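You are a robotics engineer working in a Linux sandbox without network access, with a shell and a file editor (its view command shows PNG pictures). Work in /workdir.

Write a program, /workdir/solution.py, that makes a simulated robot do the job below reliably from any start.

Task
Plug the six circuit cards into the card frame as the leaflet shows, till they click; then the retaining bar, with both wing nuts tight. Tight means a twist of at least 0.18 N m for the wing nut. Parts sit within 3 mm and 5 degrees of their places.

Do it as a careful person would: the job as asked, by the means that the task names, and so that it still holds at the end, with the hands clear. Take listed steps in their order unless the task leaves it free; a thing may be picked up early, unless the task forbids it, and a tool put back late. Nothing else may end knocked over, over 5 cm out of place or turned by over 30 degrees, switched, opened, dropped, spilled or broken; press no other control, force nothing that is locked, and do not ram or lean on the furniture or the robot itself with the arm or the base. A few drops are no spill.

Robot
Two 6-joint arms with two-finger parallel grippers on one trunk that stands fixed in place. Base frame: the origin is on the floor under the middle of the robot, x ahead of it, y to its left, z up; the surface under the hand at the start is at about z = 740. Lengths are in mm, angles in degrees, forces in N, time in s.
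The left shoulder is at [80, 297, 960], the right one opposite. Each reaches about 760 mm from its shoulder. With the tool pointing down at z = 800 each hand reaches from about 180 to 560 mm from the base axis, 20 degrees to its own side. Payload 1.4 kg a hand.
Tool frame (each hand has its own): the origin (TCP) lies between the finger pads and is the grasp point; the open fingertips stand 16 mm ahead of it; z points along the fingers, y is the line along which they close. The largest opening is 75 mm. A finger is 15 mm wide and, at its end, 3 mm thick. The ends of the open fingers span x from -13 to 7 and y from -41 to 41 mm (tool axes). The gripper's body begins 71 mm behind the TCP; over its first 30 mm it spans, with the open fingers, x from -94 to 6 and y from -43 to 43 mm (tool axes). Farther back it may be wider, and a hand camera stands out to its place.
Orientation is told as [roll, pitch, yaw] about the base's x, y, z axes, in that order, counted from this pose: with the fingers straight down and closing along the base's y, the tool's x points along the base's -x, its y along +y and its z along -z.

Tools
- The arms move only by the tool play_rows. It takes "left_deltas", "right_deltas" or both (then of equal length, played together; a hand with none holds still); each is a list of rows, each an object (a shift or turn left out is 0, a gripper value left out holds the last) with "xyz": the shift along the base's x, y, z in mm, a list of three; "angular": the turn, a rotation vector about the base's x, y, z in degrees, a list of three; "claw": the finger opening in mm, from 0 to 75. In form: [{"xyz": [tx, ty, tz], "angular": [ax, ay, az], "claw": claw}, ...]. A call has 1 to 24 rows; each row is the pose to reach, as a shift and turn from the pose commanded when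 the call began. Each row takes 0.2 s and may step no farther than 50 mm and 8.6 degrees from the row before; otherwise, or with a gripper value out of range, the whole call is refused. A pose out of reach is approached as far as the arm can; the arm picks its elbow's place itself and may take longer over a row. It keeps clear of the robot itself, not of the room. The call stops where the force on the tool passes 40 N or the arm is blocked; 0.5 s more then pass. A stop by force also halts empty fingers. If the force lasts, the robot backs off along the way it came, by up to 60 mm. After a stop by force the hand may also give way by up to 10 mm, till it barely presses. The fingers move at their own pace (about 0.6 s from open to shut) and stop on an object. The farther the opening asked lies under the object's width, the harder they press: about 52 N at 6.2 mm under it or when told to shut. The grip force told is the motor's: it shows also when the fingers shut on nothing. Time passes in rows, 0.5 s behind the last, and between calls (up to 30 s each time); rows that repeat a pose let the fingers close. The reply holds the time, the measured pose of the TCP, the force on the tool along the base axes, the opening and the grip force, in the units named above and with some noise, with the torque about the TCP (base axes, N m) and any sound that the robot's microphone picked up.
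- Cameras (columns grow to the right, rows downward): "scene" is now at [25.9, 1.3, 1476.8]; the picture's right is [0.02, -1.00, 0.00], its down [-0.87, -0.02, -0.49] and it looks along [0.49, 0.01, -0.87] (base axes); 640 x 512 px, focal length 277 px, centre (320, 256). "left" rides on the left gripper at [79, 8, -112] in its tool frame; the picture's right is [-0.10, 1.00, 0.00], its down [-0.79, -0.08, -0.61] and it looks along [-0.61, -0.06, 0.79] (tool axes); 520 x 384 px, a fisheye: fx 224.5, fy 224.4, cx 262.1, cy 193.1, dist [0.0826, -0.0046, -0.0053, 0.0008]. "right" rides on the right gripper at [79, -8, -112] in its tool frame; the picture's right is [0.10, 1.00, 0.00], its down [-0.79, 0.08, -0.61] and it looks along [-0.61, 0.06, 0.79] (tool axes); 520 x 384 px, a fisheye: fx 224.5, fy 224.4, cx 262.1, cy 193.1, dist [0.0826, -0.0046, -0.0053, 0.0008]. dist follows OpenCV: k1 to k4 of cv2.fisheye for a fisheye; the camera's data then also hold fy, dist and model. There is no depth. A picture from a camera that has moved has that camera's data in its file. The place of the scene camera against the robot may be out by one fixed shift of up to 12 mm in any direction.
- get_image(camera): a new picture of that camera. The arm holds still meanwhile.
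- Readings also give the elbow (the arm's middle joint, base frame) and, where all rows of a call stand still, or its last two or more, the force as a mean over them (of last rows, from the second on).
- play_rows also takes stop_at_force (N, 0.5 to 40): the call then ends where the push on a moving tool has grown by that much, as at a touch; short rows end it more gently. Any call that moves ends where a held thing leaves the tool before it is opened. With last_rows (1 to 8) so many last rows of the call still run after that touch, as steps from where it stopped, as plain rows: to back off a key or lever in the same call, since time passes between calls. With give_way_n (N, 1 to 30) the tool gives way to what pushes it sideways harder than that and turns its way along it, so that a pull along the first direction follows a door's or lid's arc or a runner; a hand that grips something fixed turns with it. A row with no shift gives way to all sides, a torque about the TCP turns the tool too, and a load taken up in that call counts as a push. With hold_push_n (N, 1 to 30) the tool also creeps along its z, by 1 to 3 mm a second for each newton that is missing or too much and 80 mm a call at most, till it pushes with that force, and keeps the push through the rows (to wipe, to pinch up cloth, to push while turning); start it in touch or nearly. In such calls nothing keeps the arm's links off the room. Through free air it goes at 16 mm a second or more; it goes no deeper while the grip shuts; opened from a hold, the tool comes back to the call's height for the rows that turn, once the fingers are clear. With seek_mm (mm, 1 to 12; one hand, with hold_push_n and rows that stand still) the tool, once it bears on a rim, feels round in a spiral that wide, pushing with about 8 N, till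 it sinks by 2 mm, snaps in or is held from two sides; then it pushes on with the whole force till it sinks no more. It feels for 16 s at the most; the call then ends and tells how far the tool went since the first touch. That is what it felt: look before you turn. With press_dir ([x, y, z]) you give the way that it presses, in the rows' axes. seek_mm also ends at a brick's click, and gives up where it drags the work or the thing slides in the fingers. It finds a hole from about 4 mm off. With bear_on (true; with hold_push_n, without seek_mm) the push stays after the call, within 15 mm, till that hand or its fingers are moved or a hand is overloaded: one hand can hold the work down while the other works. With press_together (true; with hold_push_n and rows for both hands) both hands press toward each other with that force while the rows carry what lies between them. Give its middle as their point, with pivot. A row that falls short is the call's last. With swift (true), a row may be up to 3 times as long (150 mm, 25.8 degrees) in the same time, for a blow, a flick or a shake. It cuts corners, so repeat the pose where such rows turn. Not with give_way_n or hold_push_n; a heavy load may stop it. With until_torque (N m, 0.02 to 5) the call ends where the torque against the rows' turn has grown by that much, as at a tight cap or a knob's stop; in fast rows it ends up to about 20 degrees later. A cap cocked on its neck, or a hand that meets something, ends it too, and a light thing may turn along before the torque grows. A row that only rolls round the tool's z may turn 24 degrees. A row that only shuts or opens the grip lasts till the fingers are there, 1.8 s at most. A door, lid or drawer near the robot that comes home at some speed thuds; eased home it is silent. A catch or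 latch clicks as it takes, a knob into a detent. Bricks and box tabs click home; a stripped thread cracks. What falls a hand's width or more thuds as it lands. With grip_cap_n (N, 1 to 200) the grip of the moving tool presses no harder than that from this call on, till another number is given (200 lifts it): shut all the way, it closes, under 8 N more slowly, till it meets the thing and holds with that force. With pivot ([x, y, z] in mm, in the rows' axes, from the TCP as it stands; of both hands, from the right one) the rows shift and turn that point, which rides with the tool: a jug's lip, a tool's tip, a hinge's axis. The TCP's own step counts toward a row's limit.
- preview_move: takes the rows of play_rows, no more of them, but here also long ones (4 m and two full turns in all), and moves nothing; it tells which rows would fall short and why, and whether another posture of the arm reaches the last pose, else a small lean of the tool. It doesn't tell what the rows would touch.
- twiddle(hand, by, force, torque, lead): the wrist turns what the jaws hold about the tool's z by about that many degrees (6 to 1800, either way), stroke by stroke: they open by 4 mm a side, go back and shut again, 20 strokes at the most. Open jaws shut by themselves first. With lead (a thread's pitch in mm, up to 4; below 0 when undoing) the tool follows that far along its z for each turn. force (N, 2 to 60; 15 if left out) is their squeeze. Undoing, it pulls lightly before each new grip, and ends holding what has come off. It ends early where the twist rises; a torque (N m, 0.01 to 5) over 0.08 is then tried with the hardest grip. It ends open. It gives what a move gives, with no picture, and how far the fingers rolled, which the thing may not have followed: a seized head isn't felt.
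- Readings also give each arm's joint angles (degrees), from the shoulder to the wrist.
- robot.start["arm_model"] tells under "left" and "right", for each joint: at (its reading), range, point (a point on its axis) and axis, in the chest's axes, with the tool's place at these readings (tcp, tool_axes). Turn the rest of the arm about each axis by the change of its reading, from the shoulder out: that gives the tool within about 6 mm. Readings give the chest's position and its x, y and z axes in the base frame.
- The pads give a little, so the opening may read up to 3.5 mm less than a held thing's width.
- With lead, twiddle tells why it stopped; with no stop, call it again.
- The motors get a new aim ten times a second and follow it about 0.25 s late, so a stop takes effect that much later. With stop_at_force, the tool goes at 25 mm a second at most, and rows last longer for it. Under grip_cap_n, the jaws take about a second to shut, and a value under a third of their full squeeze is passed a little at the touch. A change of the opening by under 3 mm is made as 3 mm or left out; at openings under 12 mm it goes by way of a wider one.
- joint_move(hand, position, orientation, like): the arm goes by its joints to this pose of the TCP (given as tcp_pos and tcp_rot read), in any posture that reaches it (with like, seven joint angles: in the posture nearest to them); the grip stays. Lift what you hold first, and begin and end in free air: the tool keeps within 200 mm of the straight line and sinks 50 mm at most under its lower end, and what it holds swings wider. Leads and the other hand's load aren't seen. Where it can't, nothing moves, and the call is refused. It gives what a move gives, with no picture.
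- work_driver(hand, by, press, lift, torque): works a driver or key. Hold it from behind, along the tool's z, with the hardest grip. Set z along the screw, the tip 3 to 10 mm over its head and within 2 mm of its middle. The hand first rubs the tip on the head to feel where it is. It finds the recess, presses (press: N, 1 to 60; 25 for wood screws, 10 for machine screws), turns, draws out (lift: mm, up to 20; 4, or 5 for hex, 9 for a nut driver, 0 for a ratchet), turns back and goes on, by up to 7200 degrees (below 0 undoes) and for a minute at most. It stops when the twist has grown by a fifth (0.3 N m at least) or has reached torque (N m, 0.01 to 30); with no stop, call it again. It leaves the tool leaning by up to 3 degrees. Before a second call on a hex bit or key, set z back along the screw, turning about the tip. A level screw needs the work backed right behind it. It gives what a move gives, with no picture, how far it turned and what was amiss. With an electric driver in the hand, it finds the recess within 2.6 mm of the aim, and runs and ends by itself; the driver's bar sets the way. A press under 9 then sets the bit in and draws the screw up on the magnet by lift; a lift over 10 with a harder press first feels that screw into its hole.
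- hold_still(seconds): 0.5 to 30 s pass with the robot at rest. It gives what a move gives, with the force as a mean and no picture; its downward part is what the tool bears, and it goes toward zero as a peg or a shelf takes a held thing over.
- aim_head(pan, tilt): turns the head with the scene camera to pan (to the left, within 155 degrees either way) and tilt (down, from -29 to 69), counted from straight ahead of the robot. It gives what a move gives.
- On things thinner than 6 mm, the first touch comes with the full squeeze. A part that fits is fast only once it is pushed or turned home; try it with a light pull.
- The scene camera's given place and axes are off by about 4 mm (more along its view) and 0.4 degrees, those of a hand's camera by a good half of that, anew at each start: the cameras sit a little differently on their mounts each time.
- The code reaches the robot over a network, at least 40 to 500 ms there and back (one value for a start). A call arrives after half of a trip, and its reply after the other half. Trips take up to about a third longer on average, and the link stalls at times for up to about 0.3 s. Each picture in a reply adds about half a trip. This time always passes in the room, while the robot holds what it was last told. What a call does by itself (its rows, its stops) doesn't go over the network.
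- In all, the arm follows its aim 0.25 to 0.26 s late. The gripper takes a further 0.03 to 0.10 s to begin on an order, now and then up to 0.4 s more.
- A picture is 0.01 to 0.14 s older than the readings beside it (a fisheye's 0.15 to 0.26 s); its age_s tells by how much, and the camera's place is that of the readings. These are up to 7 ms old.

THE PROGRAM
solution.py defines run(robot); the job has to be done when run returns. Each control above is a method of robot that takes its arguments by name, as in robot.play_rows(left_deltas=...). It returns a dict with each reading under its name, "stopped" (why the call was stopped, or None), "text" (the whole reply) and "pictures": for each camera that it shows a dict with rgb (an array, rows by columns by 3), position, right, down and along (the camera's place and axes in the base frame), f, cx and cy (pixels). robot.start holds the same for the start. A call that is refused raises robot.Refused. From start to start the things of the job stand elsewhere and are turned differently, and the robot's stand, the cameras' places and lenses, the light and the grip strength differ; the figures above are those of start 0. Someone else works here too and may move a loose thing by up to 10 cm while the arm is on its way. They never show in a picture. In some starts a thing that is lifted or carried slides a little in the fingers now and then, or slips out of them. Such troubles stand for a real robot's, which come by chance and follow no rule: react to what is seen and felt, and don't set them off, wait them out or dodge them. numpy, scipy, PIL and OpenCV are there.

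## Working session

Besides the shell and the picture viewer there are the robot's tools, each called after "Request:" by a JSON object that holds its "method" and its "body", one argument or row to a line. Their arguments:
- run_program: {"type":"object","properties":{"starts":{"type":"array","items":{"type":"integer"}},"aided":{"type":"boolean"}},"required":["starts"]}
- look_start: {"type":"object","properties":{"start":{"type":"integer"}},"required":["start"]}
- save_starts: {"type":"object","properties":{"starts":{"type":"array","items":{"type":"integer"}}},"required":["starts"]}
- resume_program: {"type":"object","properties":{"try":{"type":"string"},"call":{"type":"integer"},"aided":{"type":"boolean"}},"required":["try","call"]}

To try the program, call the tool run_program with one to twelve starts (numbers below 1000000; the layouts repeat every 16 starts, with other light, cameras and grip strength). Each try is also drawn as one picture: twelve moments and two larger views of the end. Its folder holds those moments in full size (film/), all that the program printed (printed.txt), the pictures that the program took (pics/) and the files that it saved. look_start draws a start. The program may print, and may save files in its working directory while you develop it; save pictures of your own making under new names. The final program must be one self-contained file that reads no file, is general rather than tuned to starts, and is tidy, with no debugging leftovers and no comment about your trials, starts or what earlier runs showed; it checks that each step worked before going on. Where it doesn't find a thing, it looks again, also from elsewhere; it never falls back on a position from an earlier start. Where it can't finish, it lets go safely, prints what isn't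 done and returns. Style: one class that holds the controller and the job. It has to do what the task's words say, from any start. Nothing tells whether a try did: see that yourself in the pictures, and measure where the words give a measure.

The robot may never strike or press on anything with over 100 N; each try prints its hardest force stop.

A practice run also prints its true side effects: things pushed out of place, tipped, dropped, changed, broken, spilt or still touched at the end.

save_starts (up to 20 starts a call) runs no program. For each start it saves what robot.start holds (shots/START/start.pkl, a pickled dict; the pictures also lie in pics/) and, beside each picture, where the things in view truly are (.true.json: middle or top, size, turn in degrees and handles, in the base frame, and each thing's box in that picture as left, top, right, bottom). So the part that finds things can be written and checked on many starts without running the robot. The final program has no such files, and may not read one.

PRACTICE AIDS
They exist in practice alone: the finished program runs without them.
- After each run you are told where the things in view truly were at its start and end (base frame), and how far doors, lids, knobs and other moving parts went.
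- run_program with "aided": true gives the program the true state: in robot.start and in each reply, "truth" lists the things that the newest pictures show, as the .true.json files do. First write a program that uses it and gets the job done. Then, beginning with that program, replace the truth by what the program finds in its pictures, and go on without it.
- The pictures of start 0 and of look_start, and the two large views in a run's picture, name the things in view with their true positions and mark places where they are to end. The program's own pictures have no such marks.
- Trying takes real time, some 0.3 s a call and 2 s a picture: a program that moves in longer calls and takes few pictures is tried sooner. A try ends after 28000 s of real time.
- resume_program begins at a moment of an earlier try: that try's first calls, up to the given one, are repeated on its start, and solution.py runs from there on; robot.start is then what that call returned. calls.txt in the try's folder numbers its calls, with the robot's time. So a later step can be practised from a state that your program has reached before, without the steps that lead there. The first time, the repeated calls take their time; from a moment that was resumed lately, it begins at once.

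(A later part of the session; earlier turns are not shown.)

```bash
cd /workdir && cat src/10_geom.py src/15_kin.py src/20_vision.py
```

```text
# ------------------------------------------------------------------ poses

def rot_x(deg):
    c, s = np.cos(np.radians(deg)), np.sin(np.radians(deg))
    return np.array([[1, 0, 0], [0, c, -s], [0, s, c]])


def rot_y(deg):
    c, s = np.cos(np.radians(deg)), np.sin(np.radians(deg))
    return np.array([[c, 0, s], [0, 1, 0], [-s, 0, c]])


def rot_z(deg):
    c, s = np.cos(np.radians(deg)), np.sin(np.radians(deg))
    return np.array([[c, -s, 0], [s, c, 0], [0, 0, 1]])


def rot_vec(degrees):
    return cv2.Rodrigues(np.radians(np.asarray(degrees, float)))[0]


def vec_of(rotation):
    return Rotation.from_matrix(rotation).as_rotvec(degrees=True)


def pose(place=(0, 0, 0), rotation=np.eye(3)):
    result = np.eye(4)
    result[:3, :3], result[:3, 3] = rotation, place
    return result


def flat(x, y, z, yaw=0.0):
    return pose((x, y, z), rot_z(yaw))


def inv(a):
    return pose(-a[:3, :3].T @ a[:3, 3], a[:3, :3].T)


def carry(a, points):
    return np.asarray(points, float) @ a[:3, :3].T + a[:3, 3]


def nudge(step):
    """The pose for a shift (mm) and a rotation vector (degrees)."""
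    return pose(step[:3], rot_vec(step[3:]))


def step_of(a):
    return np.r_[a[:3, 3], vec_of(a[:3, :3])]


def yaw_of(a):
    return np.degrees(np.arctan2(a[1, 0] - a[0, 1], a[0, 0] + a[1, 1]))


def wrap(deg, period=360.0):
    return (deg + period / 2) % period - period / 2


def unit(v):
    return v / np.maximum(norm(v, axis=-1, keepdims=True), 1e-9)


# ------------------------------------------------------------------ the arms

def arm_pose(hand, joints):
    """The tool's pose for the six joint angles."""
    s = SIDE[hand]
    base, shoulder, elbow, pitch, swing, roll = joints
    turn = rot_z(-s * base)
    place = np.array([60.0, 300.0 * s, 960.0]) + turn @ (20, 0, 0)
    for joint, link in ((rot_y(shoulder), (0, 0, 264)), (rot_y(elbow - 90), (245, 0, 60)),
                        (rot_y(pitch - 90), (0, 0, -74)),
                        (rot_x(s * (swing - 90)) @ rot_z(s * roll), WRIST)):
        turn = turn @ joint
        place = place + turn @ link
    return pose(place, turn @ DOWN)


def arm_joints(hand, tool):
    """The joint angles for a tool pose, elbow up; beyond reach the arm comes out straight."""
    s = SIDE[hand]
    wrist = carry(tool, WRIST) - (60, 300 * s, 960)
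    bearing = np.degrees(np.arctan2(wrist[1], wrist[0]))
    m = rot_z(-bearing) @ tool[:3, :3] @ DOWN
    lean = np.arctan2(m[0, 2], m[2, 2])
    out = np.hypot(wrist[0], wrist[1]) - 20 + 74 * np.sin(lean)
    up = wrist[2] + 74 * np.cos(lean)
    upper, fore = 264.0, np.hypot(245, 60)
    fold = np.arccos(np.clip((out ** 2 + up ** 2 - upper ** 2 - fore ** 2) / (2 * upper * fore), -1, 1))
    shoulder = np.arctan2(out, up) - np.arctan2(fore * np.sin(fold), upper + fore * np.cos(fold))
    elbow = fold + np.arctan2(60, 245)
    joints = np.degrees([0, shoulder, elbow, lean + np.pi - shoulder - elbow,
                         np.pi / 2 - s * np.arcsin(np.clip(m[1, 2], -1, 1)),
                         s * np.arctan2(m[1, 0], m[1, 1])])
    joints[0] = -s * bearing
    return joints


def room_left(hand, tool):
    """Degrees to the nearest joint limit, or their worth to the trunk; below zero is out of reach."""
    joints = arm_joints(hand, tool)
    x, y, z = carry(tool, HAND_CORNERS).T
    trunk = np.minimum(np.max([x - 175, z - 880, np.abs(y) - 443], 0), np.hypot(x - 54, np.abs(y) - 300) - 84)
    return min((joints - JOINT_LOW).min(), (JOINT_HIGH - joints).min(), trunk.min() / 2)


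def arm_jacobian(hand, joints):
    """Shift (mm) and turn (degrees) of the tool, in base axes, per degree of each joint."""
    here = arm_pose(hand, joints)
    moved = [arm_pose(hand, joints + 0.01 * axis) for axis in np.eye(6)]
    return np.array([np.r_[m[:3, 3] - here[:3, 3], vec_of(m[:3, :3] @ here[:3, :3].T)]
                     for m in moved]).T / 0.01


def aim(place, yaw, lean=0.0):
    """A tool pose: fingers down, leaning forward by `lean`, then turned to `yaw`."""
    return pose(place, rot_z(yaw) @ rot_y(-lean) @ DOWN)



def weight_torques(hand, joints):
    """Roughly what the arm's own weight asks of each joint, in N m."""
    def energy(angles):
        elbow = rot_y(angles[1]) @ (0, 0, 264)
        wrist = elbow + rot_y(angles[1] + angles[2] - 90) @ (245, 0, 60)
        gripper = carry(arm_pose(hand, angles), (-35, 0, -110))
        return 9.81e-3 * (1.2 * elbow[2] + 0.95 * wrist[2] + 0.95 * gripper[2])

    here = energy(joints)
    return np.array([here - energy(joints + 0.01 * axis) for axis in np.eye(6)]) / np.radians(0.01)


def yielding(hand, joints, force):
    """How far the joints' aims must lead for the tool to exert a force (N, base axes)."""
    lever = np.degrees(arm_jacobian(hand, joints)[:3]) / 1000
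    return np.degrees(lever.T @ force / JOINT_STIFFNESS)


def spread_about(axes, spread):
    """The covariance of a pose that is this unsure (mm, degrees) along and about some axes in it."""
    turn = axes[:3, :3]
    lever = np.block([[turn, np.radians(np.cross(axes[:3, 3], turn.T)).T], [np.zeros((3, 3)), turn]])
    return lever @ np.diag(np.square(spread)) @ lever.T


def shifted(a, shift):
    return pose(a[:3, 3] + shift, a[:3, :3])


def raised(a, height):
    return shifted(a, (0, 0, height))


def turned(a, degrees, pivot):
    """A pose turned by a rotation vector about a point."""
    return pose(pivot) @ pose(rotation=rot_vec(degrees)) @ pose(-np.asarray(pivot)) @ a


def between(a, b, share):
    turn = rot_vec(share * vec_of(b[:3, :3] @ a[:3, :3].T))
    return pose(a[:3, 3] + share * (b[:3, 3] - a[:3, 3]), turn @ a[:3, :3])


def gap(a, b):
    """Distance and angle between two poses."""
    return norm(b[:3, 3] - a[:3, 3]), norm(vec_of(b[:3, :3] @ a[:3, :3].T))


def parking(hand):
    """A pose out of the other arm's way and out of the head camera's view of the bench."""
    return aim((200, 480 * SIDE[hand], 1000), 40 * SIDE[hand])


def bearing_of(hand, place):
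    return np.degrees(np.arctan2(place[1] - 300 * SIDE[hand], place[0] - 60))


def range_of(hand, place):
    return np.hypot(place[..., 0] - 60, place[..., 1] - 300 * SIDE[hand])


# ------------------------------------------------------------------ solid models

def loft(bottom, top, colour, smooth=False):
    """The convex solid between two polygons; a smooth one shows only its outline."""
    bottom, top = np.asarray(bottom, float), np.asarray(top, float)
    middle = np.vstack([bottom, top]).mean(0)
    n = len(bottom)

    def plane(corners):
        normal = np.linalg.svd(corners - corners.mean(0))[2][2]
        normal = normal * np.sign(normal @ (corners.mean(0) - middle))
        return np.r_[normal, normal @ corners.mean(0)]

    planes = [plane(np.array([bottom[i], bottom[(i + 1) % n], top[(i + 1) % n], top[i]]))
              for i in range(n)] + [plane(bottom), plane(top)]
    edges = []
    for i in range(n):
        j = (i + 1) % n
        edges += [(bottom[i], bottom[j], i, n, False), (top[i], top[j], i, n + 1, False),
                  (bottom[j], top[j], i, j, smooth)]
    return Bag(corners=np.vstack([bottom, top]), planes=np.array(planes), edges=edges,
               colour=colour)


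def prism(outline, z0, z1, colour, smooth=False):
    return loft([(*p, z0) for p in outline], [(*p, z1) for p in outline], colour, smooth)


def box(xs, ys, zs, colour):
    return prism([(xs[i], ys[j]) for i, j in ((0, 0), (1, 0), (1, 1), (0, 1))], *zs, colour)


def ring(x, y, z, radius, sides=14, turn=0.0):
    angles = np.radians(turn + 360.0 * np.arange(sides) / sides)
    return [(x + radius * np.cos(a), y + radius * np.sin(a), z) for a in angles]


def rod(x, y, zs, radius, colour, top_radius=None):
    return loft(ring(x, y, zs[0], radius), ring(x, y, zs[1], top_radius or radius), colour, True)


def blind(solid):
    """The same solid as a mere backdrop or occluder: its own edges are not fitted."""
    return Bag(**{**vars(solid), 'edges': []})


def placed(solids, where):
    """The solids, carried to a pose."""
    result = []
    for solid in solids:
        normals = solid.planes[:, :3] @ where[:3, :3].T
        result.append(Bag(
            corners=carry(where, solid.corners), colour=solid.colour,
            planes=np.c_[normals, solid.planes[:, 3] + normals @ where[:3, 3]],
            edges=[(carry(where, a), carry(where, b), *rest) for a, b, *rest in solid.edges]))
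    return result


def model_of(solids, spacing=3.0, shy=0):
    """Solids with points strung along their edges; points within `shy` pixels of an occluder go unused."""
    points, tangents, sides, outline = [], [], [], []
    for solid in solids:
        for a, b, one, other, outline_only in solid.edges:
            count = max(1, int(round(norm(b - a) / spacing)))
            points += [a + (b - a) * (k + 0.5) / count for k in range(count)]
            tangents += [unit(b - a)] * count
            sides += [solid.planes[[one, other], :3]] * count
            outline += [outline_only] * count
    centres = np.array([(s.corners.min(0) + s.corners.max(0)) / 2 for s in solids])
    return Bag(solids=solids, points=np.array(points), tangents=np.array(tangents),
               sides=np.array(sides), outline=np.array(outline), centres=centres, shy=shy,
               own=np.array([bool(solid.edges) for solid in solids]),
               radii=np.array([norm(s.corners - c, axis=1).max()
                               for s, c in zip(solids, centres)]))


def cast(model, eye, rays):
    """Distance, solid and face normal of the first thing that each unit ray meets."""
    distance = np.full(len(rays), np.inf)
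    which = np.full(len(rays), -1)
    normal = np.zeros((len(rays), 3))
    offsets = model.centres - eye
    near = (offsets ** 2).sum(1) - np.maximum(rays @ offsets.T, 0) ** 2 < model.radii ** 2
    for index in np.flatnonzero(near.any(0)):
        planes = model.solids[index].planes
        rows = np.flatnonzero(near[:, index])
        slope = rays[rows] @ planes[:, :3].T
        slope[np.abs(slope) < 1e-9] = 1e-9
        reach = (planes[:, 3] - planes[:, :3] @ eye) / slope
        entries = np.where(slope < 0, reach, -np.inf)
        enter = entries.max(1)
        hit = ((enter < np.where(slope > 0, reach, np.inf).min(1)) & (enter > 0)
               & (enter < distance[rows]))
        distance[rows[hit]], which[rows[hit]] = enter[hit], index
        normal[rows[hit]] = planes[entries[hit].argmax(1), :3]
    return distance, which, normal


def paint(model, eye, rays):
    """The colour expected along each ray, how far it may be trusted, and the solid seen."""
    _, which, normal = cast(model, eye, rays)
    table = np.array([COLOURS[s.colour] for s in model.solids] + [COLOURS['unknown']], float)
    shade = np.where(which < 0, 1.0, 0.62 + 0.38 * np.clip(normal[:, 2], 0, 1))
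    return table[which, :3] * shade[:, None], table[which, 3] * shade, which


# ------------------------------------------------------------------ pictures

def view_of(picture):
    """A picture with its lens and its camera's pose as read."""
    axes = np.c_[picture['right'], picture['down'], picture['along']]
    image = np.asarray(picture['rgb'], np.float32)
    image = image * np.float32(230 / max(np.percentile(image.max(2), 90), 120))
    view = Bag(raw=image, image=image, focal=np.array([picture['f'], picture.get('fy', picture['f'])]),
               centre=np.array([picture['cx'], picture['cy']]) - 0.5, dist=picture.get('dist'),
               pose=pose(picture['position'], Rotation.from_matrix(axes).as_matrix()),
               free=np.zeros(image.shape[:2], np.float32))
    view.free[3:-3, 3:-3] = 1
    if view.dist is not None:
        rows, columns = np.indices(image.shape[:2])
        view.free[np.hypot(columns - view.centre[0], rows - view.centre[1]) > 252] = 0
    return view


def bend(view, angle):
    return angle * np.polyval([*view.dist[::-1], 1.0], angle ** 2)


def project(view, points):
    """Pixels of points given in the camera's frame."""
    if view.dist is None:
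        return points[..., :2] / np.maximum(points[..., 2:], 1e-3) * view.focal + view.centre
    aside = np.maximum(norm(points[..., :2], axis=-1, keepdims=True), 1e-9)
    radius = bend(view, np.minimum(np.arctan2(aside, points[..., 2:]), 1.5))
    return points[..., :2] / aside * radius * view.focal + view.centre


def rays_of(view, pixels):
    """Unit rays through pixels, in the camera's frame."""
    plane = (np.asarray(pixels, float) - view.centre) / view.focal
    if view.dist is None:
        return unit(np.concatenate([plane, np.ones_like(plane[..., :1])], -1))
    angles = np.linspace(0, 1.5, 300)
    angle = np.interp(norm(plane, axis=-1, keepdims=True), bend(view, angles), angles)
    return np.concatenate([unit(plane) * np.sin(angle), np.cos(angle)], -1)


def sample(image, pixels, mode=cv2.INTER_LINEAR):
    """Image values at an (n, m, 2) array of pixels."""
    return cv2.remap(image, np.ascontiguousarray(pixels, np.float32), None, mode)


def visible_edges(view, model, seen):
    """Edge points that show when the model has the pose `seen` in the camera's frame."""
    eye = inv(seen)[:3, 3]
    facing = np.einsum('nkd,nd->nk', model.sides, eye - model.points) > 0
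    index = np.flatnonzero(np.where(model.outline, facing[:, 0] != facing[:, 1], facing.any(1)))
    pixels = project(view, carry(seen, model.points[index]))
    index = index[sample(view.free, pixels[None])[0] > 0.99] if len(index) else index
    offsets = model.points[index] - eye
    index = index[cast(model, eye, unit(offsets))[0] > norm(offsets, axis=1) - 0.35]
    points = model.points[index]
    pixels = project(view, carry(seen, points))
    along = project(view, carry(seen, points + 0.1 * model.tangents[index])) - pixels
    scale = view.focal[0] / norm(points - eye, axis=1)
    keep = norm(along, axis=1) > 0.025 * scale
    normals = unit(np.c_[-along[:, 1], along[:, 0]])
    for aside in (-model.shy, model.shy) if model.shy else ():
        distance, which, _ = cast(model, eye, rays_of(view, pixels + aside * normals) @ seen[:3, :3])
        keep &= model.own[which] | (distance > norm(points - eye, axis=1) - 6)
    return index[keep], pixels[keep], normals[keep]


def edge_evidence(view, model, seen, span):
    """For each visible edge point, how much the picture looks like that edge along its normal."""
    index, pixels, normals = visible_edges(view, model, seen)
    if len(index) < 4:
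        return None
    back = inv(seen)
    (lo, lo_doubt, _), (hi, hi_doubt, _) = (
        paint(model, back[:3, 3], rays_of(view, pixels + s * normals) @ back[:3, :3].T)
        for s in (-0.9, 0.9))
    contrast = hi - lo
    strength = norm(contrast, axis=1)
    doubt = np.maximum(lo_doubt, hi_doubt)
    signed = strength > doubt
    offsets = np.arange(-span - 1, span + 1.01, 0.5)
    grid = pixels[:, None] + offsets[:, None] * normals[:, None]
    along = np.c_[normals[:, 1], -normals[:, 0]][:, None]
    profile = sum(sample(view.image, grid + s * along, cv2.INTER_CUBIC) for s in (-0.8, 0, 0.8)) / 3
    slope = profile[:, 2:] - profile[:, :-2]
    response = np.where(signed[:, None], np.einsum('nkc,nc->nk', slope, unit(contrast)),
                        norm(slope, axis=2))
    response = np.maximum(response, 0) * (sample(view.free, grid)[:, 1:-1] > 0.99)
    left, mid, right = response[:, :-2], response[:, 1:-1], response[:, 2:]
    peak = (mid > left) & (mid >= right)
    place = offsets[2:-2] + 0.25 * (left - right) / np.minimum(left - 2 * mid + right, -1e-6)
    score = np.where(peak, mid ** 2 / (mid ** 2 + 22.0 ** 2), 0)
    best = np.argsort(-score, axis=1)[:, :5]
    light = profile[:, 2 * span - 1:2 * span + 6].max((1, 2))
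    weight = np.where(signed, np.clip(strength / 70, 0.3, 1), 0.5) * np.clip(light / 110, 0.2, 1) ** 2
    keep = (strength > 8) | (doubt > 60)
    return Bag(index=index[keep], points=model.points[index[keep]], pixels=pixels[keep],
               normals=normals[keep], weight=weight[keep],
               place=np.take_along_axis(np.clip(place, -span, span), best, 1)[keep],
               score=np.take_along_axis(score, best, 1)[keep])


def edge_terms(view, evidence, seen, blur):
    """Jacobian, residuals and weights of the edge points for a small move in the model's frame."""
    def offset(shift):
        pixels = project(view, carry(seen, evidence.points + shift))
        return ((pixels - evidence.pixels) * evidence.normals).sum(1)

    now = offset(0.0)
    gradient = np.stack([(offset(0.05 * axis) - now) / 0.05 for axis in np.eye(3)], 1)
    jacobian = np.c_[gradient, np.radians(np.cross(evidence.points, gradient))]
    miss = evidence.place - now[:, None]
    belief = evidence.score * np.exp(-0.5 * (miss / blur) ** 2)
    total = belief.sum(1) + 1e-9
    support = total / (total + 0.15)
    return jacobian, (belief * miss).sum(1) / total, evidence.weight * support


def fit_edges(views, model, start, spread, spans=(10, 5, 3), prior=None):
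    """Refine a model's pose in one or more views.

    `views` pairs each view with the pose that leads from the frame of `start` to its
    camera. `spread` tells how far (mm, degrees, in the model's frame) the pose may lie
    from `prior`. The result's quality is the share of edge points found where they belong.
    """
    prior = start if prior is None else prior
    spread = np.asarray(spread, float)
    stiffness = np.diag(spread ** -2.0) if spread.ndim == 1 else np.linalg.inv(spread)
    found = Bag(pose=start, quality=0.0, count=0, spread=np.linalg.inv(stiffness))
    for span in spans:
        evidence = [(view, to_camera, edge_evidence(view, model, to_camera @ found.pose, span))
                    for view, to_camera in views]
        evidence = [e for e in evidence if e[2] is not None and len(e[2].index) > 3]
        if not evidence:
            return Bag(**{**vars(found), 'quality': 0.0})
        for blur in np.geomspace(0.55 * span, max(0.2 * span, 0.7), 6):
            terms = [edge_terms(view, e, to_camera @ found.pose, blur)
                     for view, to_camera, e in evidence]
            jacobian, miss, weight = (np.concatenate(part) for part in zip(*terms))
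            weighted = jacobian.T * weight / max(blur, 1.0) ** 2
            normal = weighted @ jacobian + stiffness
            pull = weighted @ miss - stiffness @ step_of(inv(prior) @ found.pose)
            found.pose = found.pose @ nudge(np.linalg.solve(normal, pull))
        found.quality = weight.sum() / sum(e.weight.sum() for _, _, e in evidence)
        found.count, found.spread = len(weight), np.linalg.inv(normal)
    return found


def plan_view(view, camera, middle, half, pitch):
    """The picture laid out on a level plane round `middle`: colours, validity and plane points."""
    ticks = np.arange(-round(half / pitch), round(half / pitch) + 1) * pitch
    points = np.stack(np.broadcast_arrays(ticks[:, None], ticks[None, :], 0.0), -1) + middle
    pixels = project(view, carry(inv(camera), points))
    coarse = pitch * view.focal[0] / norm(camera[:3, 3] - middle)
    image = cv2.GaussianBlur(view.image, (0, 0), max(0.45 * coarse, 0.3))
    return sample(image, pixels), (sample(view.free, pixels) > 0.99).astype(np.float32), points


def opponent(colours):
    """Brightness and two stressed colour differences, which shading alters little."""
    r, g, b = np.moveaxis(np.log(colours + 12.0), -1, 0)
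    return np.stack([(r + g + b) / 3, 2.5 * (r - g), 1.5 * (g - b)], -1).astype(np.float32)


def match(view, camera, model, guess, height, size, reach, turns, pitch):
    """Correlate the model's looks with the picture over level shifts and turns about the vertical.

    `size` is the template's radius on the plane `height` above the guess. Returns
    (score, pose) for each turn, best first.
    """
    middle = guess[:3, 3] + (0, 0, height)
    image, valid, points = plan_view(view, camera, middle, size + reach, pitch)
    image = opponent(image) * valid[..., None]
    rim = round((size + reach) / pitch) - round(size / pitch)
    inner = points[rim:len(points) - rim, rim:len(points) - rim]
    results = []

    def slide(big, small):
        return cv2.matchTemplate(big, np.ascontiguousarray(small, np.float32), cv2.TM_CCORR)

    for turn in turns:
        trial = pose(guess[:3, 3], rot_z(turn) @ guess[:3, :3])
        eye = carry(inv(trial), camera[:3, 3])
        colour, doubt, which = paint(model, eye, unit(carry(inv(trial), inner.reshape(-1, 3)) - eye))
        mask = ((which >= 0) * np.minimum(1, (45 / doubt) ** 2)).reshape(inner.shape[:2])
        looks = opponent(cv2.GaussianBlur(colour.reshape(inner.shape), (0, 0), 0.6))
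        count = np.maximum(slide(valid, mask), 1e-3)
        cross, image_power = slide(image, looks * mask[..., None]), slide((image ** 2).sum(2), mask)
        looks_power = slide(valid, (looks ** 2).sum(2) * mask)
        for c in range(3):
            image_sum = slide(np.ascontiguousarray(image[..., c]), mask)
            looks_sum = slide(valid, looks[..., c] * mask)
            cross -= image_sum * looks_sum / count
            image_power -= image_sum ** 2 / count
            looks_power -= looks_sum ** 2 / count
        share = count / max(mask.sum(), 1e-3)
        score = cross / np.sqrt(np.maximum(image_power * looks_power, 1e-3 * count ** 2))
        score *= np.clip(share / 0.7, 0, 1) ** 0.5
        i, j = np.unravel_index(score.argmax(), score.shape)
        results.append((float(score[i, j]), pose(((i - rim) * pitch, (j - rim) * pitch, 0)) @ trial))
    return sorted(results, key=lambda result: -result[0])


def colours_at(view, model, seen, points):
    """The colours of those points of a model that show in the picture."""
    points = np.asarray(points, float)
    eye = inv(seen)[:3, 3]
    pixels = project(view, carry(seen, points))[None]
    shows = ((cast(model, eye, unit(points - eye))[0] > norm(points - eye, axis=1) - 0.6)
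             & (sample(view.free, pixels)[0] > 0.99))
    return sample(view.image, pixels)[0][shows]
```

```bash
cd /workdir && cat src/25_search.py src/27_fallen.py src/30_models.py src/35_room.py
```

```text
def edge_maps(image, free, long=False):
    """How much each pixel looks like an edge, for eight directions of the edge's normal.

    Long straight edges count only if asked for, and then a pixel to either side as well.
    """
    down, across = np.gradient(np.log(cv2.GaussianBlur(image, (0, 0), 0.8) + 15), axis=(0, 1))
    maps, straight = [], 0
    for angle in np.arange(24) * np.pi / 24:
        c, s = np.cos(angle), np.sin(angle)
        slope = norm(c * across + s * down, axis=2) - 0.7 * norm(c * down - s * across, axis=2)
        slope = np.maximum(slope, 0).astype(np.float32)
        maps.append(slope ** 2 / (slope ** 2 + 0.06 ** 2))
        end = np.round((-13 * s, 13 * c)).astype(int)
        line = cv2.line(np.zeros((27, 27), np.uint8), 13 - end, 13 + end, 1)
        straight = np.maximum(straight, cv2.morphologyEx(maps[-1], cv2.MORPH_OPEN, line))
    if long:
        return np.array([cv2.dilate(m, np.ones((3, 3))) for m in maps[::3]]) * free
    return np.maximum(np.array(maps[::3]) - 0.8 * cv2.dilate(straight, np.ones((2, 2))), 0) * free


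def directions(normals):
    return np.round(np.arctan2(normals[:, 1], normals[:, 0]) * 8 / np.pi).astype(int) % 8


def silhouette(view, model, seen):
    """Pixels and normals of the edges that part a model from what lies behind it."""
    _, pixels, normals = visible_edges(view, model, seen)
    inside = [cast(model, inv(seen)[:3, 3], rays_of(view, pixels + side * normals) @ seen[:3, :3])[1] >= 0
              for side in (-0.8, 0.8)]
    return pixels[inside[0] != inside[1]], normals[inside[0] != inside[1]]


def likely_places(view, camera, model, rests, middle, half):
    """Places on a level plane where a small thing's outline shows, as (score, point), best first."""
    colours, valid, points = plan_view(view, camera, middle, half, 1.0)
    maps = [cv2.GaussianBlur(m, (0, 0), 0.8) for m in edge_maps(colours, cv2.erode(valid, np.ones((5, 5))))]
    above = Bag(focal=np.array([1e3, 1e3]), centre=np.array([24.0, 24.0]), dist=None,
                free=np.ones((49, 49), np.float32))
    from_above = pose((0, 0, 1e3), np.array([[0, 1, 0], [1, 0, 0], [0, 0, -1]]))
    score = 0
    for rest in rests:
        pixels, normals = silhouette(above, model, from_above @ rest)
        kernels = np.zeros((8, 49, 49), np.float32)
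        np.add.at(kernels, (directions(normals), *np.round(pixels.T[::-1]).astype(int)), 1 / len(pixels))
        score = np.maximum(score, sum(cv2.filter2D(m, -1, k) for m, k in zip(maps, kernels)))
    peaks = (score == cv2.dilate(score, np.ones((31, 31)))) & (score > 0.05)
    return sorted(zip(score[peaks].tolist(), points[peaks]), key=lambda place: -place[0])


def outline_scores(view, maps, model, camera, where, shifts):
    """How well the picture shows a model's outline, for each of some small shifts of it."""
    pixels, normals = silhouette(view, model, inv(camera) @ where)
    middle = carry(where, model.points.mean(0))
    moves = project(view, carry(inv(camera), middle + shifts)) - project(view, carry(inv(camera), middle))
    columns, rows = np.round(pixels + moves[:, None]).astype(int).T
    found = maps[directions(normals)[:, None], rows.clip(0, maps.shape[1] - 1), columns.clip(0, maps.shape[2] - 1)]
    return found.sum(0) / (len(pixels) + 12)


def best_rest(views, model, rests, spot):
    """Which of some resting poses near a spot the pictures show: its score and its fit."""
    maps = [edge_maps(view.image, view.free) for view, _ in views]
    shifts = np.array(list(product(range(-14, 15), range(-14, 15), [0])), float)
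    trials = []
    for rest in rests:
        scores = [outline_scores(view, m, model, camera, shifted(rest, spot), shifts).reshape(29, 29)
                  for (view, camera), m in zip(views, maps)]
        total = np.mean([score + cv2.dilate(score, np.ones((3, 3))) for score in scores], 0) / 2
        trials.append((total.max(), shifted(rest, spot + shifts[total.argmax()])))
    fits = []
    for score, where in sorted(trials, key=lambda trial: -trial[0])[:6]:
        spread = spread_about(inv(where) @ pose(carry(where, model.points.mean(0))), [5, 5, 1, 4, 4, 10])
        fits.append((score, fit_edges([(view, inv(camera)) for view, camera in views], model, where,
                                      spread, (3, 3, 2))))
    return max(fits, key=lambda fit: 2 * fit[0] + fit[1].quality)


def tints(colour):
    """How a colour looks in shade, in light and in glare."""
    lit = np.array(COLOURS[colour][:3], float)
    return opponent(np.array([lit * SHADE, lit * np.sqrt(SHADE), lit, np.minimum(lit + 45, 255)]))


def likeness(view, colour):
    """For each pixel, how much more it looks like a colour than like the bench."""
    looks = opponent(view.image)[..., None, :]
    own, other = (norm(looks - np.vstack([tints(c) for c in colours]), axis=-1).min(-1)
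                  for colours in ([colour], {'card', 'wood', 'mat'} - {colour}))
    return np.float32(view.free * other ** 2 / (own ** 2 + other ** 2 + 0.02))


def shown_at(views, maps, points):
    """What each view's map holds for an (n, m, 3) array of points."""
    return [sample(m, project(view, carry(inv(camera), points))) for (view, camera), m in zip(views, maps)]


def sweep(views, maps, centres, half, turn, respond):
    """Peaks of a filter that is run over level 2 mm grids at every turn, as (score, pose), best first."""
    ticks = np.arange(-half, half + 1, 2.0)
    grid, peaks = np.stack(np.broadcast_arrays(ticks[:, None], ticks[None, :], 0.0), -1), []
    for centre, yaw in product(centres, range(0, 180, turn)):
        points = carry(flat(*centre, yaw), grid)
        score = np.mean([np.sqrt(np.maximum(respond(plan), 0)) for plan in shown_at(views, maps, points)], 0)
        best = (score == cv2.dilate(score, np.ones((9, 9)))) & (score > 0.25)
        peaks += [(value, flat(*point, yaw)) for value, point in zip(score[best].tolist(), points[best])]
    return sorted(peaks, key=lambda peak: -peak[0])


def best_fit(views, model, trials, spread, nudges):
    """The best fit from the leading ones among rated poses, or None."""
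    starts, views = [], [(view, inv(camera)) for view, camera in views]
    for rating, where in sorted(trials, key=lambda trial: -trial[0]):
        if len(starts) < 8 and all(max(np.divide(gap(where, other), (8, 15))) > 1 for _, other in starts):
            starts.append((rating, where))
    fits = [(rating, fit_edges(views, model, where @ step, spread, (8, 4, 3)))
            for (rating, where), step in product(starts, nudges)]
    return max(fits, key=lambda fit: fit[0] + 2 * fit[1].quality, default=(0, None))[1]


def fallen_card(views, colour, spot):
    """Make out a card near a spot, however it lies: by its handle, then by its board and its outline."""
    def handle_like(plan):
        core, end = cv2.blur(plan, (23, 5)), cv2.blur(plan, (4, 5))
        return core - 0.7 * np.max([np.roll(core, s * 7, 0) for s in (-1, 1)]
                                   + [np.roll(end, s * 17, 1) for s in (-1, 1)], 0)

    own, body = ([likeness(view, c) for view, _ in views] for c in (colour, 'card'))
    handles = sweep(views, own, [spot + (0, 0, z) for z in range(6, 119, 7)], 140, 12, handle_like)[:1000]
    swings = [pose(rotation=rot_y(swing)) @ inv(pose(CARD_HANDLE)) for swing in range(0, 360, 12)]
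    trials = [(score, handle @ swing) for (score, handle), swing in product(handles, swings)
              if (handle @ swing)[2, 3] > spot[2] - 6]
    if not trials:
        return None
    inner = list(product([0], range(-32, 33, 16), range(14, 61, 15)))
    outer = list(product([0], (-44, 44), range(14, 61, 15))) + [(0, -33, 73), (0, 33, 73), (0, -9, -6)]
    shown = np.mean(shown_at(views, body, np.array([carry(where, inner + outer) for _, where in trials])), 0)
    ratings = shown[:, :20].mean(1) - 0.7 * shown[:, 20:].mean(1) + [score for score, _ in trials]
    model, shifts = model_of(card_solids(colour), 2.0), np.array(list(product((-3.0, 0.0, 3.0), repeat=3)))
    maps, rated = [edge_maps(view.image, view.free, True) for view, _ in views], []
    for k in np.argsort(-ratings)[:400]:
        scores = np.mean([outline_scores(view, m, model, camera, trials[k][1], shifts)
                          for (view, camera), m in zip(views, maps)], 0)
        rated.append((ratings[k] + scores.max(), shifted(trials[k][1], shifts[scores.argmax()])))
    return best_fit(views, model, rated, spread_about(pose(CARD_HANDLE), [5, 5, 5, 10, 12, 10]),
                    [flat(0, 0, 0, flip) for flip in (0, 180)])


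def fallen_bar(views, spot):
    """Make out the bar near a spot by its two long edges."""
    def bar_like(plan):
        line = cv2.blur(plan, (1, 127), borderType=cv2.BORDER_CONSTANT)
        return np.minimum(np.roll(line, 4, 1), np.roll(line, -5, 1)) - 0.5 * line

    maps = [edge_maps(view.image, view.free, True).max(0) for view, _ in views]
    tops = sweep(views, maps, [spot + (0, 0, z) for z in (7, 17, 29, 45, 62, 83, 100, 115)], 220, 3, bar_like)
    return best_fit(views, model_of(bar_solids(), 1.5), [(score, raised(top, -BAR_THICKNESS)) for score, top in tops[:200]],
                    [8, 5, 6, 1, 4, 3], [pose((x, 0, 0)) for x in (-24, -12, 0, 12, 24)])

# ------------------------------------------------------------------ the things

def finger_solids(hand, opening):
    """Both fingers in the tool's frame."""
    solids = []
    for side in (-1, 1):
        short = (side == 1) == (hand == 'left')
        sections = [(15.1, 5.9, -4.5, 0.0, 2.8), (-14.1, 7.6, -29.3, 0.4, 6.7),
                    (-50.9, 7.4, -52.5, 1.6, 22.3) if short else (-56.8, 7.9, -62.0, 0.8, 24.2),
                    (-68.0, 7.9, -70.0, 1.6, 23.5)]
        rings = [[(x, side * (opening / 2 + y), z)
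                  for x, y in ((near, inner), (near, outer), (far, outer), (far, inner))]
                 for z, near, far, inner, outer in sections]
        solids += [loft(a, b, 'finger') for a, b in zip(rings, rings[1:])]
    return solids


def hide(view, solids, seen, margin=3):
    """Mark what the solids cover in the picture as not to be used."""
    covered = np.zeros(view.free.shape, np.uint8)
    for solid in solids:
        steps = np.linspace(0, 1, 6)[:, None]
        points = np.vstack([a + (b - a) * steps for a, b, *_ in solid.edges])
        outline = cv2.convexHull(np.round(project(view, carry(seen, points))).astype(np.int32))
        cv2.fillConvexPoly(covered, outline, 1)
    view.free[cv2.dilate(covered, np.ones((2 * margin + 1,) * 2, np.uint8)) > 0] = 0


def gripper_body(opening):
    reach = max(opening / 2 + 27, 47)
    return [box((-90, 12), (-reach, reach), (-80, -66), 'finger'),
            box((-90, 8), (-47, 47), (-105, -75), 'finger'),
            box((-80, -5), (-36, 36), (-190, -100), 'finger')]


def frame_solids():
    """The card frame: x runs from slot 1 to slot 6, the red panel faces -y."""
    def level(xs, ys, z):
        return [(xs[i], ys[j], z) for i, j in ((0, 0), (1, 0), (1, 1), (0, 1))]

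    solids = [blind(box((-150, 150), (-85, 85), (-1, 0), 'mat')),
              box((-127.2, 127.2), (-60.6, 60.5), (4, 27.6), 'plate'),
              box((-126.5, 126.5), (-61.4, -60.6), (4.5, 27), 'panel'),
              box((-107.8, 107.8), (-55.9, 55.9), (27.6, 30.7), 'board')]
    for x in SLOTS:
        solids += [box((x - 5, x + 5), (-34, 34), (30.7, 38.7), 'socket'),
                   box((x - 1.44, x + 1.44), (-34.2, 16.6), (38.6, 38.72), 'hole')]
        for s in (-1, 1):
            ys = (34 * s, 43 * s)
            solids += [box((x - 4.87, x + 4.87), ys, (30.7, 69.9), 'guide'),
                       loft(level((x - 4.6, x + 4.6), (39.5 * s, 43 * s), 69.9),
                            level((x - 4.6, x + 4.6), (42.8 * s, 43 * s), 73.2), 'guide')]
            solids += [loft(level((x + 1.2 * t, x + 4.87 * t), ys, 69.9),
                            level((x + 4 * t, x + 4.87 * t), ys, GUIDE_TOP), 'guide') for t in (-1, 1)]
    for x in STUDS:
        solids += [loft(ring(x, 0, 27.6, 6, 6), ring(x, 0, POST_TOP, 6, 6), 'steel'),
                   rod(x, 0, (POST_TOP, STUD_TOP - 2), 2.4, 'steel'),
                   rod(x, 0, (STUD_TOP - 2, STUD_TOP), 2.4, 'steel', 1.4)]
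    return solids


def card_solids(colour):
    """A card: its parts face +x, its contact tab lies toward -y."""
    return [box((-0.8, 0.8), (-38, 38), (CARD_TAB, CARD_SHOULDER), 'card'),
            box((-0.8, 0.8), (-31.7, 15.9), (0, CARD_TAB), 'card'),
            box((-5.8, 5.9), (-25.8, 25.8), (CARD_SHOULDER, CARD_TOP), colour)]


CARD_SLOUCH = pose((-0.2, 0, 0), rot_y(2.0))   # how a card leans in its holder


def studded(colours):
    """The share of a card's face that its blue parts take up; a middling one if little shows."""
    if len(colours) < 60:
        return 0.05
    blueness = np.log((np.array(colours)[:, 2] + 8) / (np.array(colours)[:, 0] + 8))
    return np.mean(blueness > np.percentile(blueness, 25) + 0.6)


def board_solids(mat_ends):
    return [blind(box((-110, mat_ends), (-170, 185), (-1, 0), 'mat')),
            box((-85, 85), (-155, 155), (0, BOARD_TOP), 'wood')]


def card_board_solids():
    return board_solids(110) + [
        box((x + 1.5 * s, x + 9 * s), (y - 33, y + 33), (BOARD_TOP, HOLDER_TOP), 'strip')
        for x, y in HOLDERS for s in (-1, 1)]


def clamp_board_solids():
    return (board_solids(-10) + [blind(box((50, 130), (-170, 185), (-1, 0), 'table'))]
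            + [box((-65, -5.2), (y - 4.8, y + 4.8), (BOARD_TOP, 22), 'strip') for y in (-90, 90)]
            + [rod(40, y, (BOARD_TOP, 18.3), 1.8, 'strip') for y in (-80, 20)])


def bar_solids():
    half = [(128, 7), (126, 9), (-126, 9), (-128, 7)]
    return ([prism(half + [(x, -y) for x, y in half[::-1]], 0, BAR_THICKNESS, 'steel')]
            + [rod(x, 0, (BAR_THICKNESS - 0.1, BAR_THICKNESS + 0.02), 2.95, 'hole') for x in STUDS])


def nut_solids():
    """A wing nut: z runs along its thread, x along its wings."""
    wing = ((6, 1.6), (15.9, 6.9), (15.5, 17.4), (11.9, 19), (8.7, 18.2), (5.4, 9.6))
    return ([rod(0, 0, (0, 9.3), 6.4, 'steel'), rod(0, 0, (-0.02, 9.32), 2.85, 'hole')]
            + [loft(*([(s * x, y, z) for x, z in wing] for y in (-2, 2)), 'steel') for s in (-1, 1)])


def resting(solids, rotation):
    """The pose in which a turned thing rests on the level plane z = 0, centred over the origin."""
    corners = np.vstack([solid.corners for solid in solids])
    middle = rotation @ (corners.min(0) + corners.max(0)) / 2
    return pose((-middle[0], -middle[1], -(corners @ rotation[2]).min()), rotation)


def nut_rests():
    """The ways in which a nut may lie or stand on the table or a board, or lean on its edge."""
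    solids = nut_solids()
    ways = [(tilt, 0, height) for tilt in (90, 115, 0) for height in (0, BOARD_TOP)]
    return [raised(resting(solids, rot_z(yaw) @ rot_x(tilt) @ rot_z(roll)), height)
            for tilt, roll, height in ways + [(74, -22, 0), (74, 22, 0), (66, 0, 0)]
            for yaw in range(0, 360 if tilt else 180, 15)]


def tilt_of(a):
    return np.degrees(np.arccos(np.clip(a[2, 2], -1, 1)))


def squared(held, axis):
    """A part's pose in the tool's frame once the jaws have centred it and lined up one of its axes, if any."""
    if axis is None:
        return held
    across = held[:3, axis] * np.sign(held[1, axis])
    held = turned(held, np.degrees(np.cross(across, (0, 1, 0))), (0, 0, 10))
    return shifted(held, (0, -held[1, 3], 0))


def lean_for(held, tilt):
    """The lean of the tool at which a held part comes nearest to a tilt: (miss, lean)."""
    return min((abs(tilt_of(aim((0, 0, 0), 0, lean) @ held) - tilt), lean) for lean in range(-35, 46, 5))


def purchase(held, faces):
    """The share of a held part's worse-held face that lies between the finger pads."""
    x, _, z = np.moveaxis(carry(held, faces), -1, 0)
    depth = FINGERTIP + 0.5 - z
    return ((depth > 0) & (x < 5.9) & (x > -4.5 - 0.85 * depth)).mean(1).min()


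def pinch(point, yaw, lean, depth):
    """A grip on a point, in its thing's frame, with the fingertips reaching `depth` below it."""
    along = FINGERTIP - (depth - 5.2 * abs(np.sin(np.radians(lean)))) / np.cos(np.radians(lean))
    return aim(point, yaw, lean) @ pose((-0.3, 0, -along))




# What the job knows of a part: what bears it and its pose there, how it is fitted, and how it is gripped.

def card_part(colour, support, where):
    return Bag(solids=card_solids(colour), on=support, pose=where, plain=colour in LEAFLET, loose=False,
               spacing=2.0, least_quality=0.45, good_quality=0.72, at_rest=[0.7, 1.5, 0.2, 0.2, 1, 0.5],
               axis=1, widths=(47.5, 55.5), opening=CARD_OPENING, leeway=(1.5, 1.2), settle=0, squeeze=200,
               handle=(0, 0, 74),
               ends=[list(product((-4, 0, 4), [25.8 * s], (68, 71, 74, 77))) for s in (-1, 1)])


def bar_part(support, where):
    return Bag(solids=bar_solids(), on=support, pose=where, plain=False, loose=False,
               spacing=1.5, least_quality=0.45, good_quality=0.62, at_rest=[2, 2, 0.2, 0.2, 0.1, 1],
               axis=1, widths=(14, 22), opening=BAR_OPENING, leeway=(1.8, 1.2), settle=0, squeeze=200)


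def nut_part(support, where):
    level = inv(where) @ pose(carry(where, NUT_MIDDLE))
    return Bag(solids=nut_solids(), on=support, pose=where, plain=False, loose=True,
               spacing=1.3, least_quality=0.42, good_quality=0.59,
               at_rest=spread_about(level, [2, 2, 0.3, 1, 1, 3]),
               axis=0, widths=(27.5, 36), opening=NUT_OPENING, leeway=(2.0, 2.4), settle=1.5, squeeze=25,
               handle=NUT_WINGS,
               ends=[list(product([15.7 * s], (-1.5, 1.5), range(8, 17, 2))) for s in (-1, 1)])


def fallen(part):
    """The same part as one that lies about, held in place by nothing."""
    middle = np.vstack([solid.corners for solid in part.solids]).mean(0)
    part.at_rest = spread_about(inv(part.pose) @ pose(carry(part.pose, middle)), [2, 2, 1.5, 2, 2, 2])
    part.plain, part.loose = False, True
    return part
# ------------------------------------------------------------------ room to move

def block(where, xs, ys, zs):
    """An obstacle: the way into its own frame, and its half sizes."""
    low, high = np.sort([xs, ys, zs]).T
    return inv(where @ pose((low + high) / 2)), (high - low) / 2


def blocks_of(solids, where):
    return [block(where, *np.c_[s.corners.min(0) - (1, 1, 0), s.corners.max(0) + (1, 1, 0)])
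            for s in solids if s.edges and s.colour != 'hole']


def skin(solids, spacing):
    """Points along the edges of solids."""
    return np.vstack([np.linspace(a, b, int(norm(b - a) / spacing) + 2)[:-1]
                      for solid in solids for a, b, *_ in solid.edges])


@lru_cache(maxsize=32)
def gripper_skin(hand, opening):
    reach = max(opening / 2 + 24, 43)
    body = [box((-94, 6), (-reach, reach), (-101, -71), 'finger'),
            box((-80, -8), (-20, 20), (-230, -71), 'finger'),
            box((-62, -26), (-36, 36), (-230, -71), 'finger'),
            box((-70, -18), (-30, 30), (-72, -71), 'finger'),
            box((-10, 75), (-12, 12), (-150, -125), 'finger')]
    camera = placed([box((-16, 16), (-17, 17), (-28, 3), 'finger')],
                    pose((79, 8 * SIDE[hand], -112), rot_y(-37.7)))
    return np.vstack([skin(finger_solids(hand, opening), 5) + (0, 0, 0.9), skin(body + camera, 12)])


def distance(points, where, blocks):
    """The least distance to any obstacle from points that are carried to a pose."""
    into = np.array([b[0] for b in blocks]) @ where
    halves = np.array([b[1] for b in blocks])
    near = norm(np.maximum(np.abs(into[:, :3, 3]) - halves, 0), axis=1) < norm(points, axis=1).max() + 30
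    if not near.any():
        return 30.0
    beyond = np.abs(into[near, :3, :3] @ points.T + into[near, :3, 3:]) - halves[near, :, None]
    deepest = beyond.max(1).min()
    return deepest if deepest < 0 else np.sqrt((np.maximum(beyond, 0) ** 2).sum(1).min())


WRIST_SKIN = skin([box((-35, 98), (-34, 34), (-34, top), 'finger') for top in (34, 100)]
                  + [box((-35, 98), (-12, 12), (-36, 12), 'finger')], 14)


def clearance(hand, points, tool, blocks):
    """The least distance to any obstacle from the wrist and from points that ride with the tool."""
    base, *bends = arm_joints(hand, tool)[:4]
    wrist = pose(carry(tool, WRIST), rot_z(-SIDE[hand] * base) @ rot_y(sum(bends) - 180))
    return min(distance(points, tool, blocks), distance(WRIST_SKIN, wrist, blocks) - 4)



def lowest_clear(hand, points, tool, blocks):
    """The lowest pose at about this height where the hand touches nothing, or None."""
    trials = (raised(tool, z) for z in np.arange(-3, 5.1, 0.5))
    return next((trial for trial in trials if clearance(hand, points, trial, blocks) > 1.2), None)


def awkwardness(hand, tool, rise, opening, blocks):
    """A cost for working at a pose and above it, by the room in the joints and round the gripper's body."""
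    room = play = min(room_left(hand, tool), room_left(hand, raised(tool, rise)))
    if room > 0:
        points = gripper_skin(hand, opening)
        room = min(room, clearance(hand, points[points[:, 2] < -20], tool, blocks) - 2)
    return max(14 - room, 0) / 2 + 2 * max(5 - play, 0) if room > 0 else IMPOSSIBLE
```

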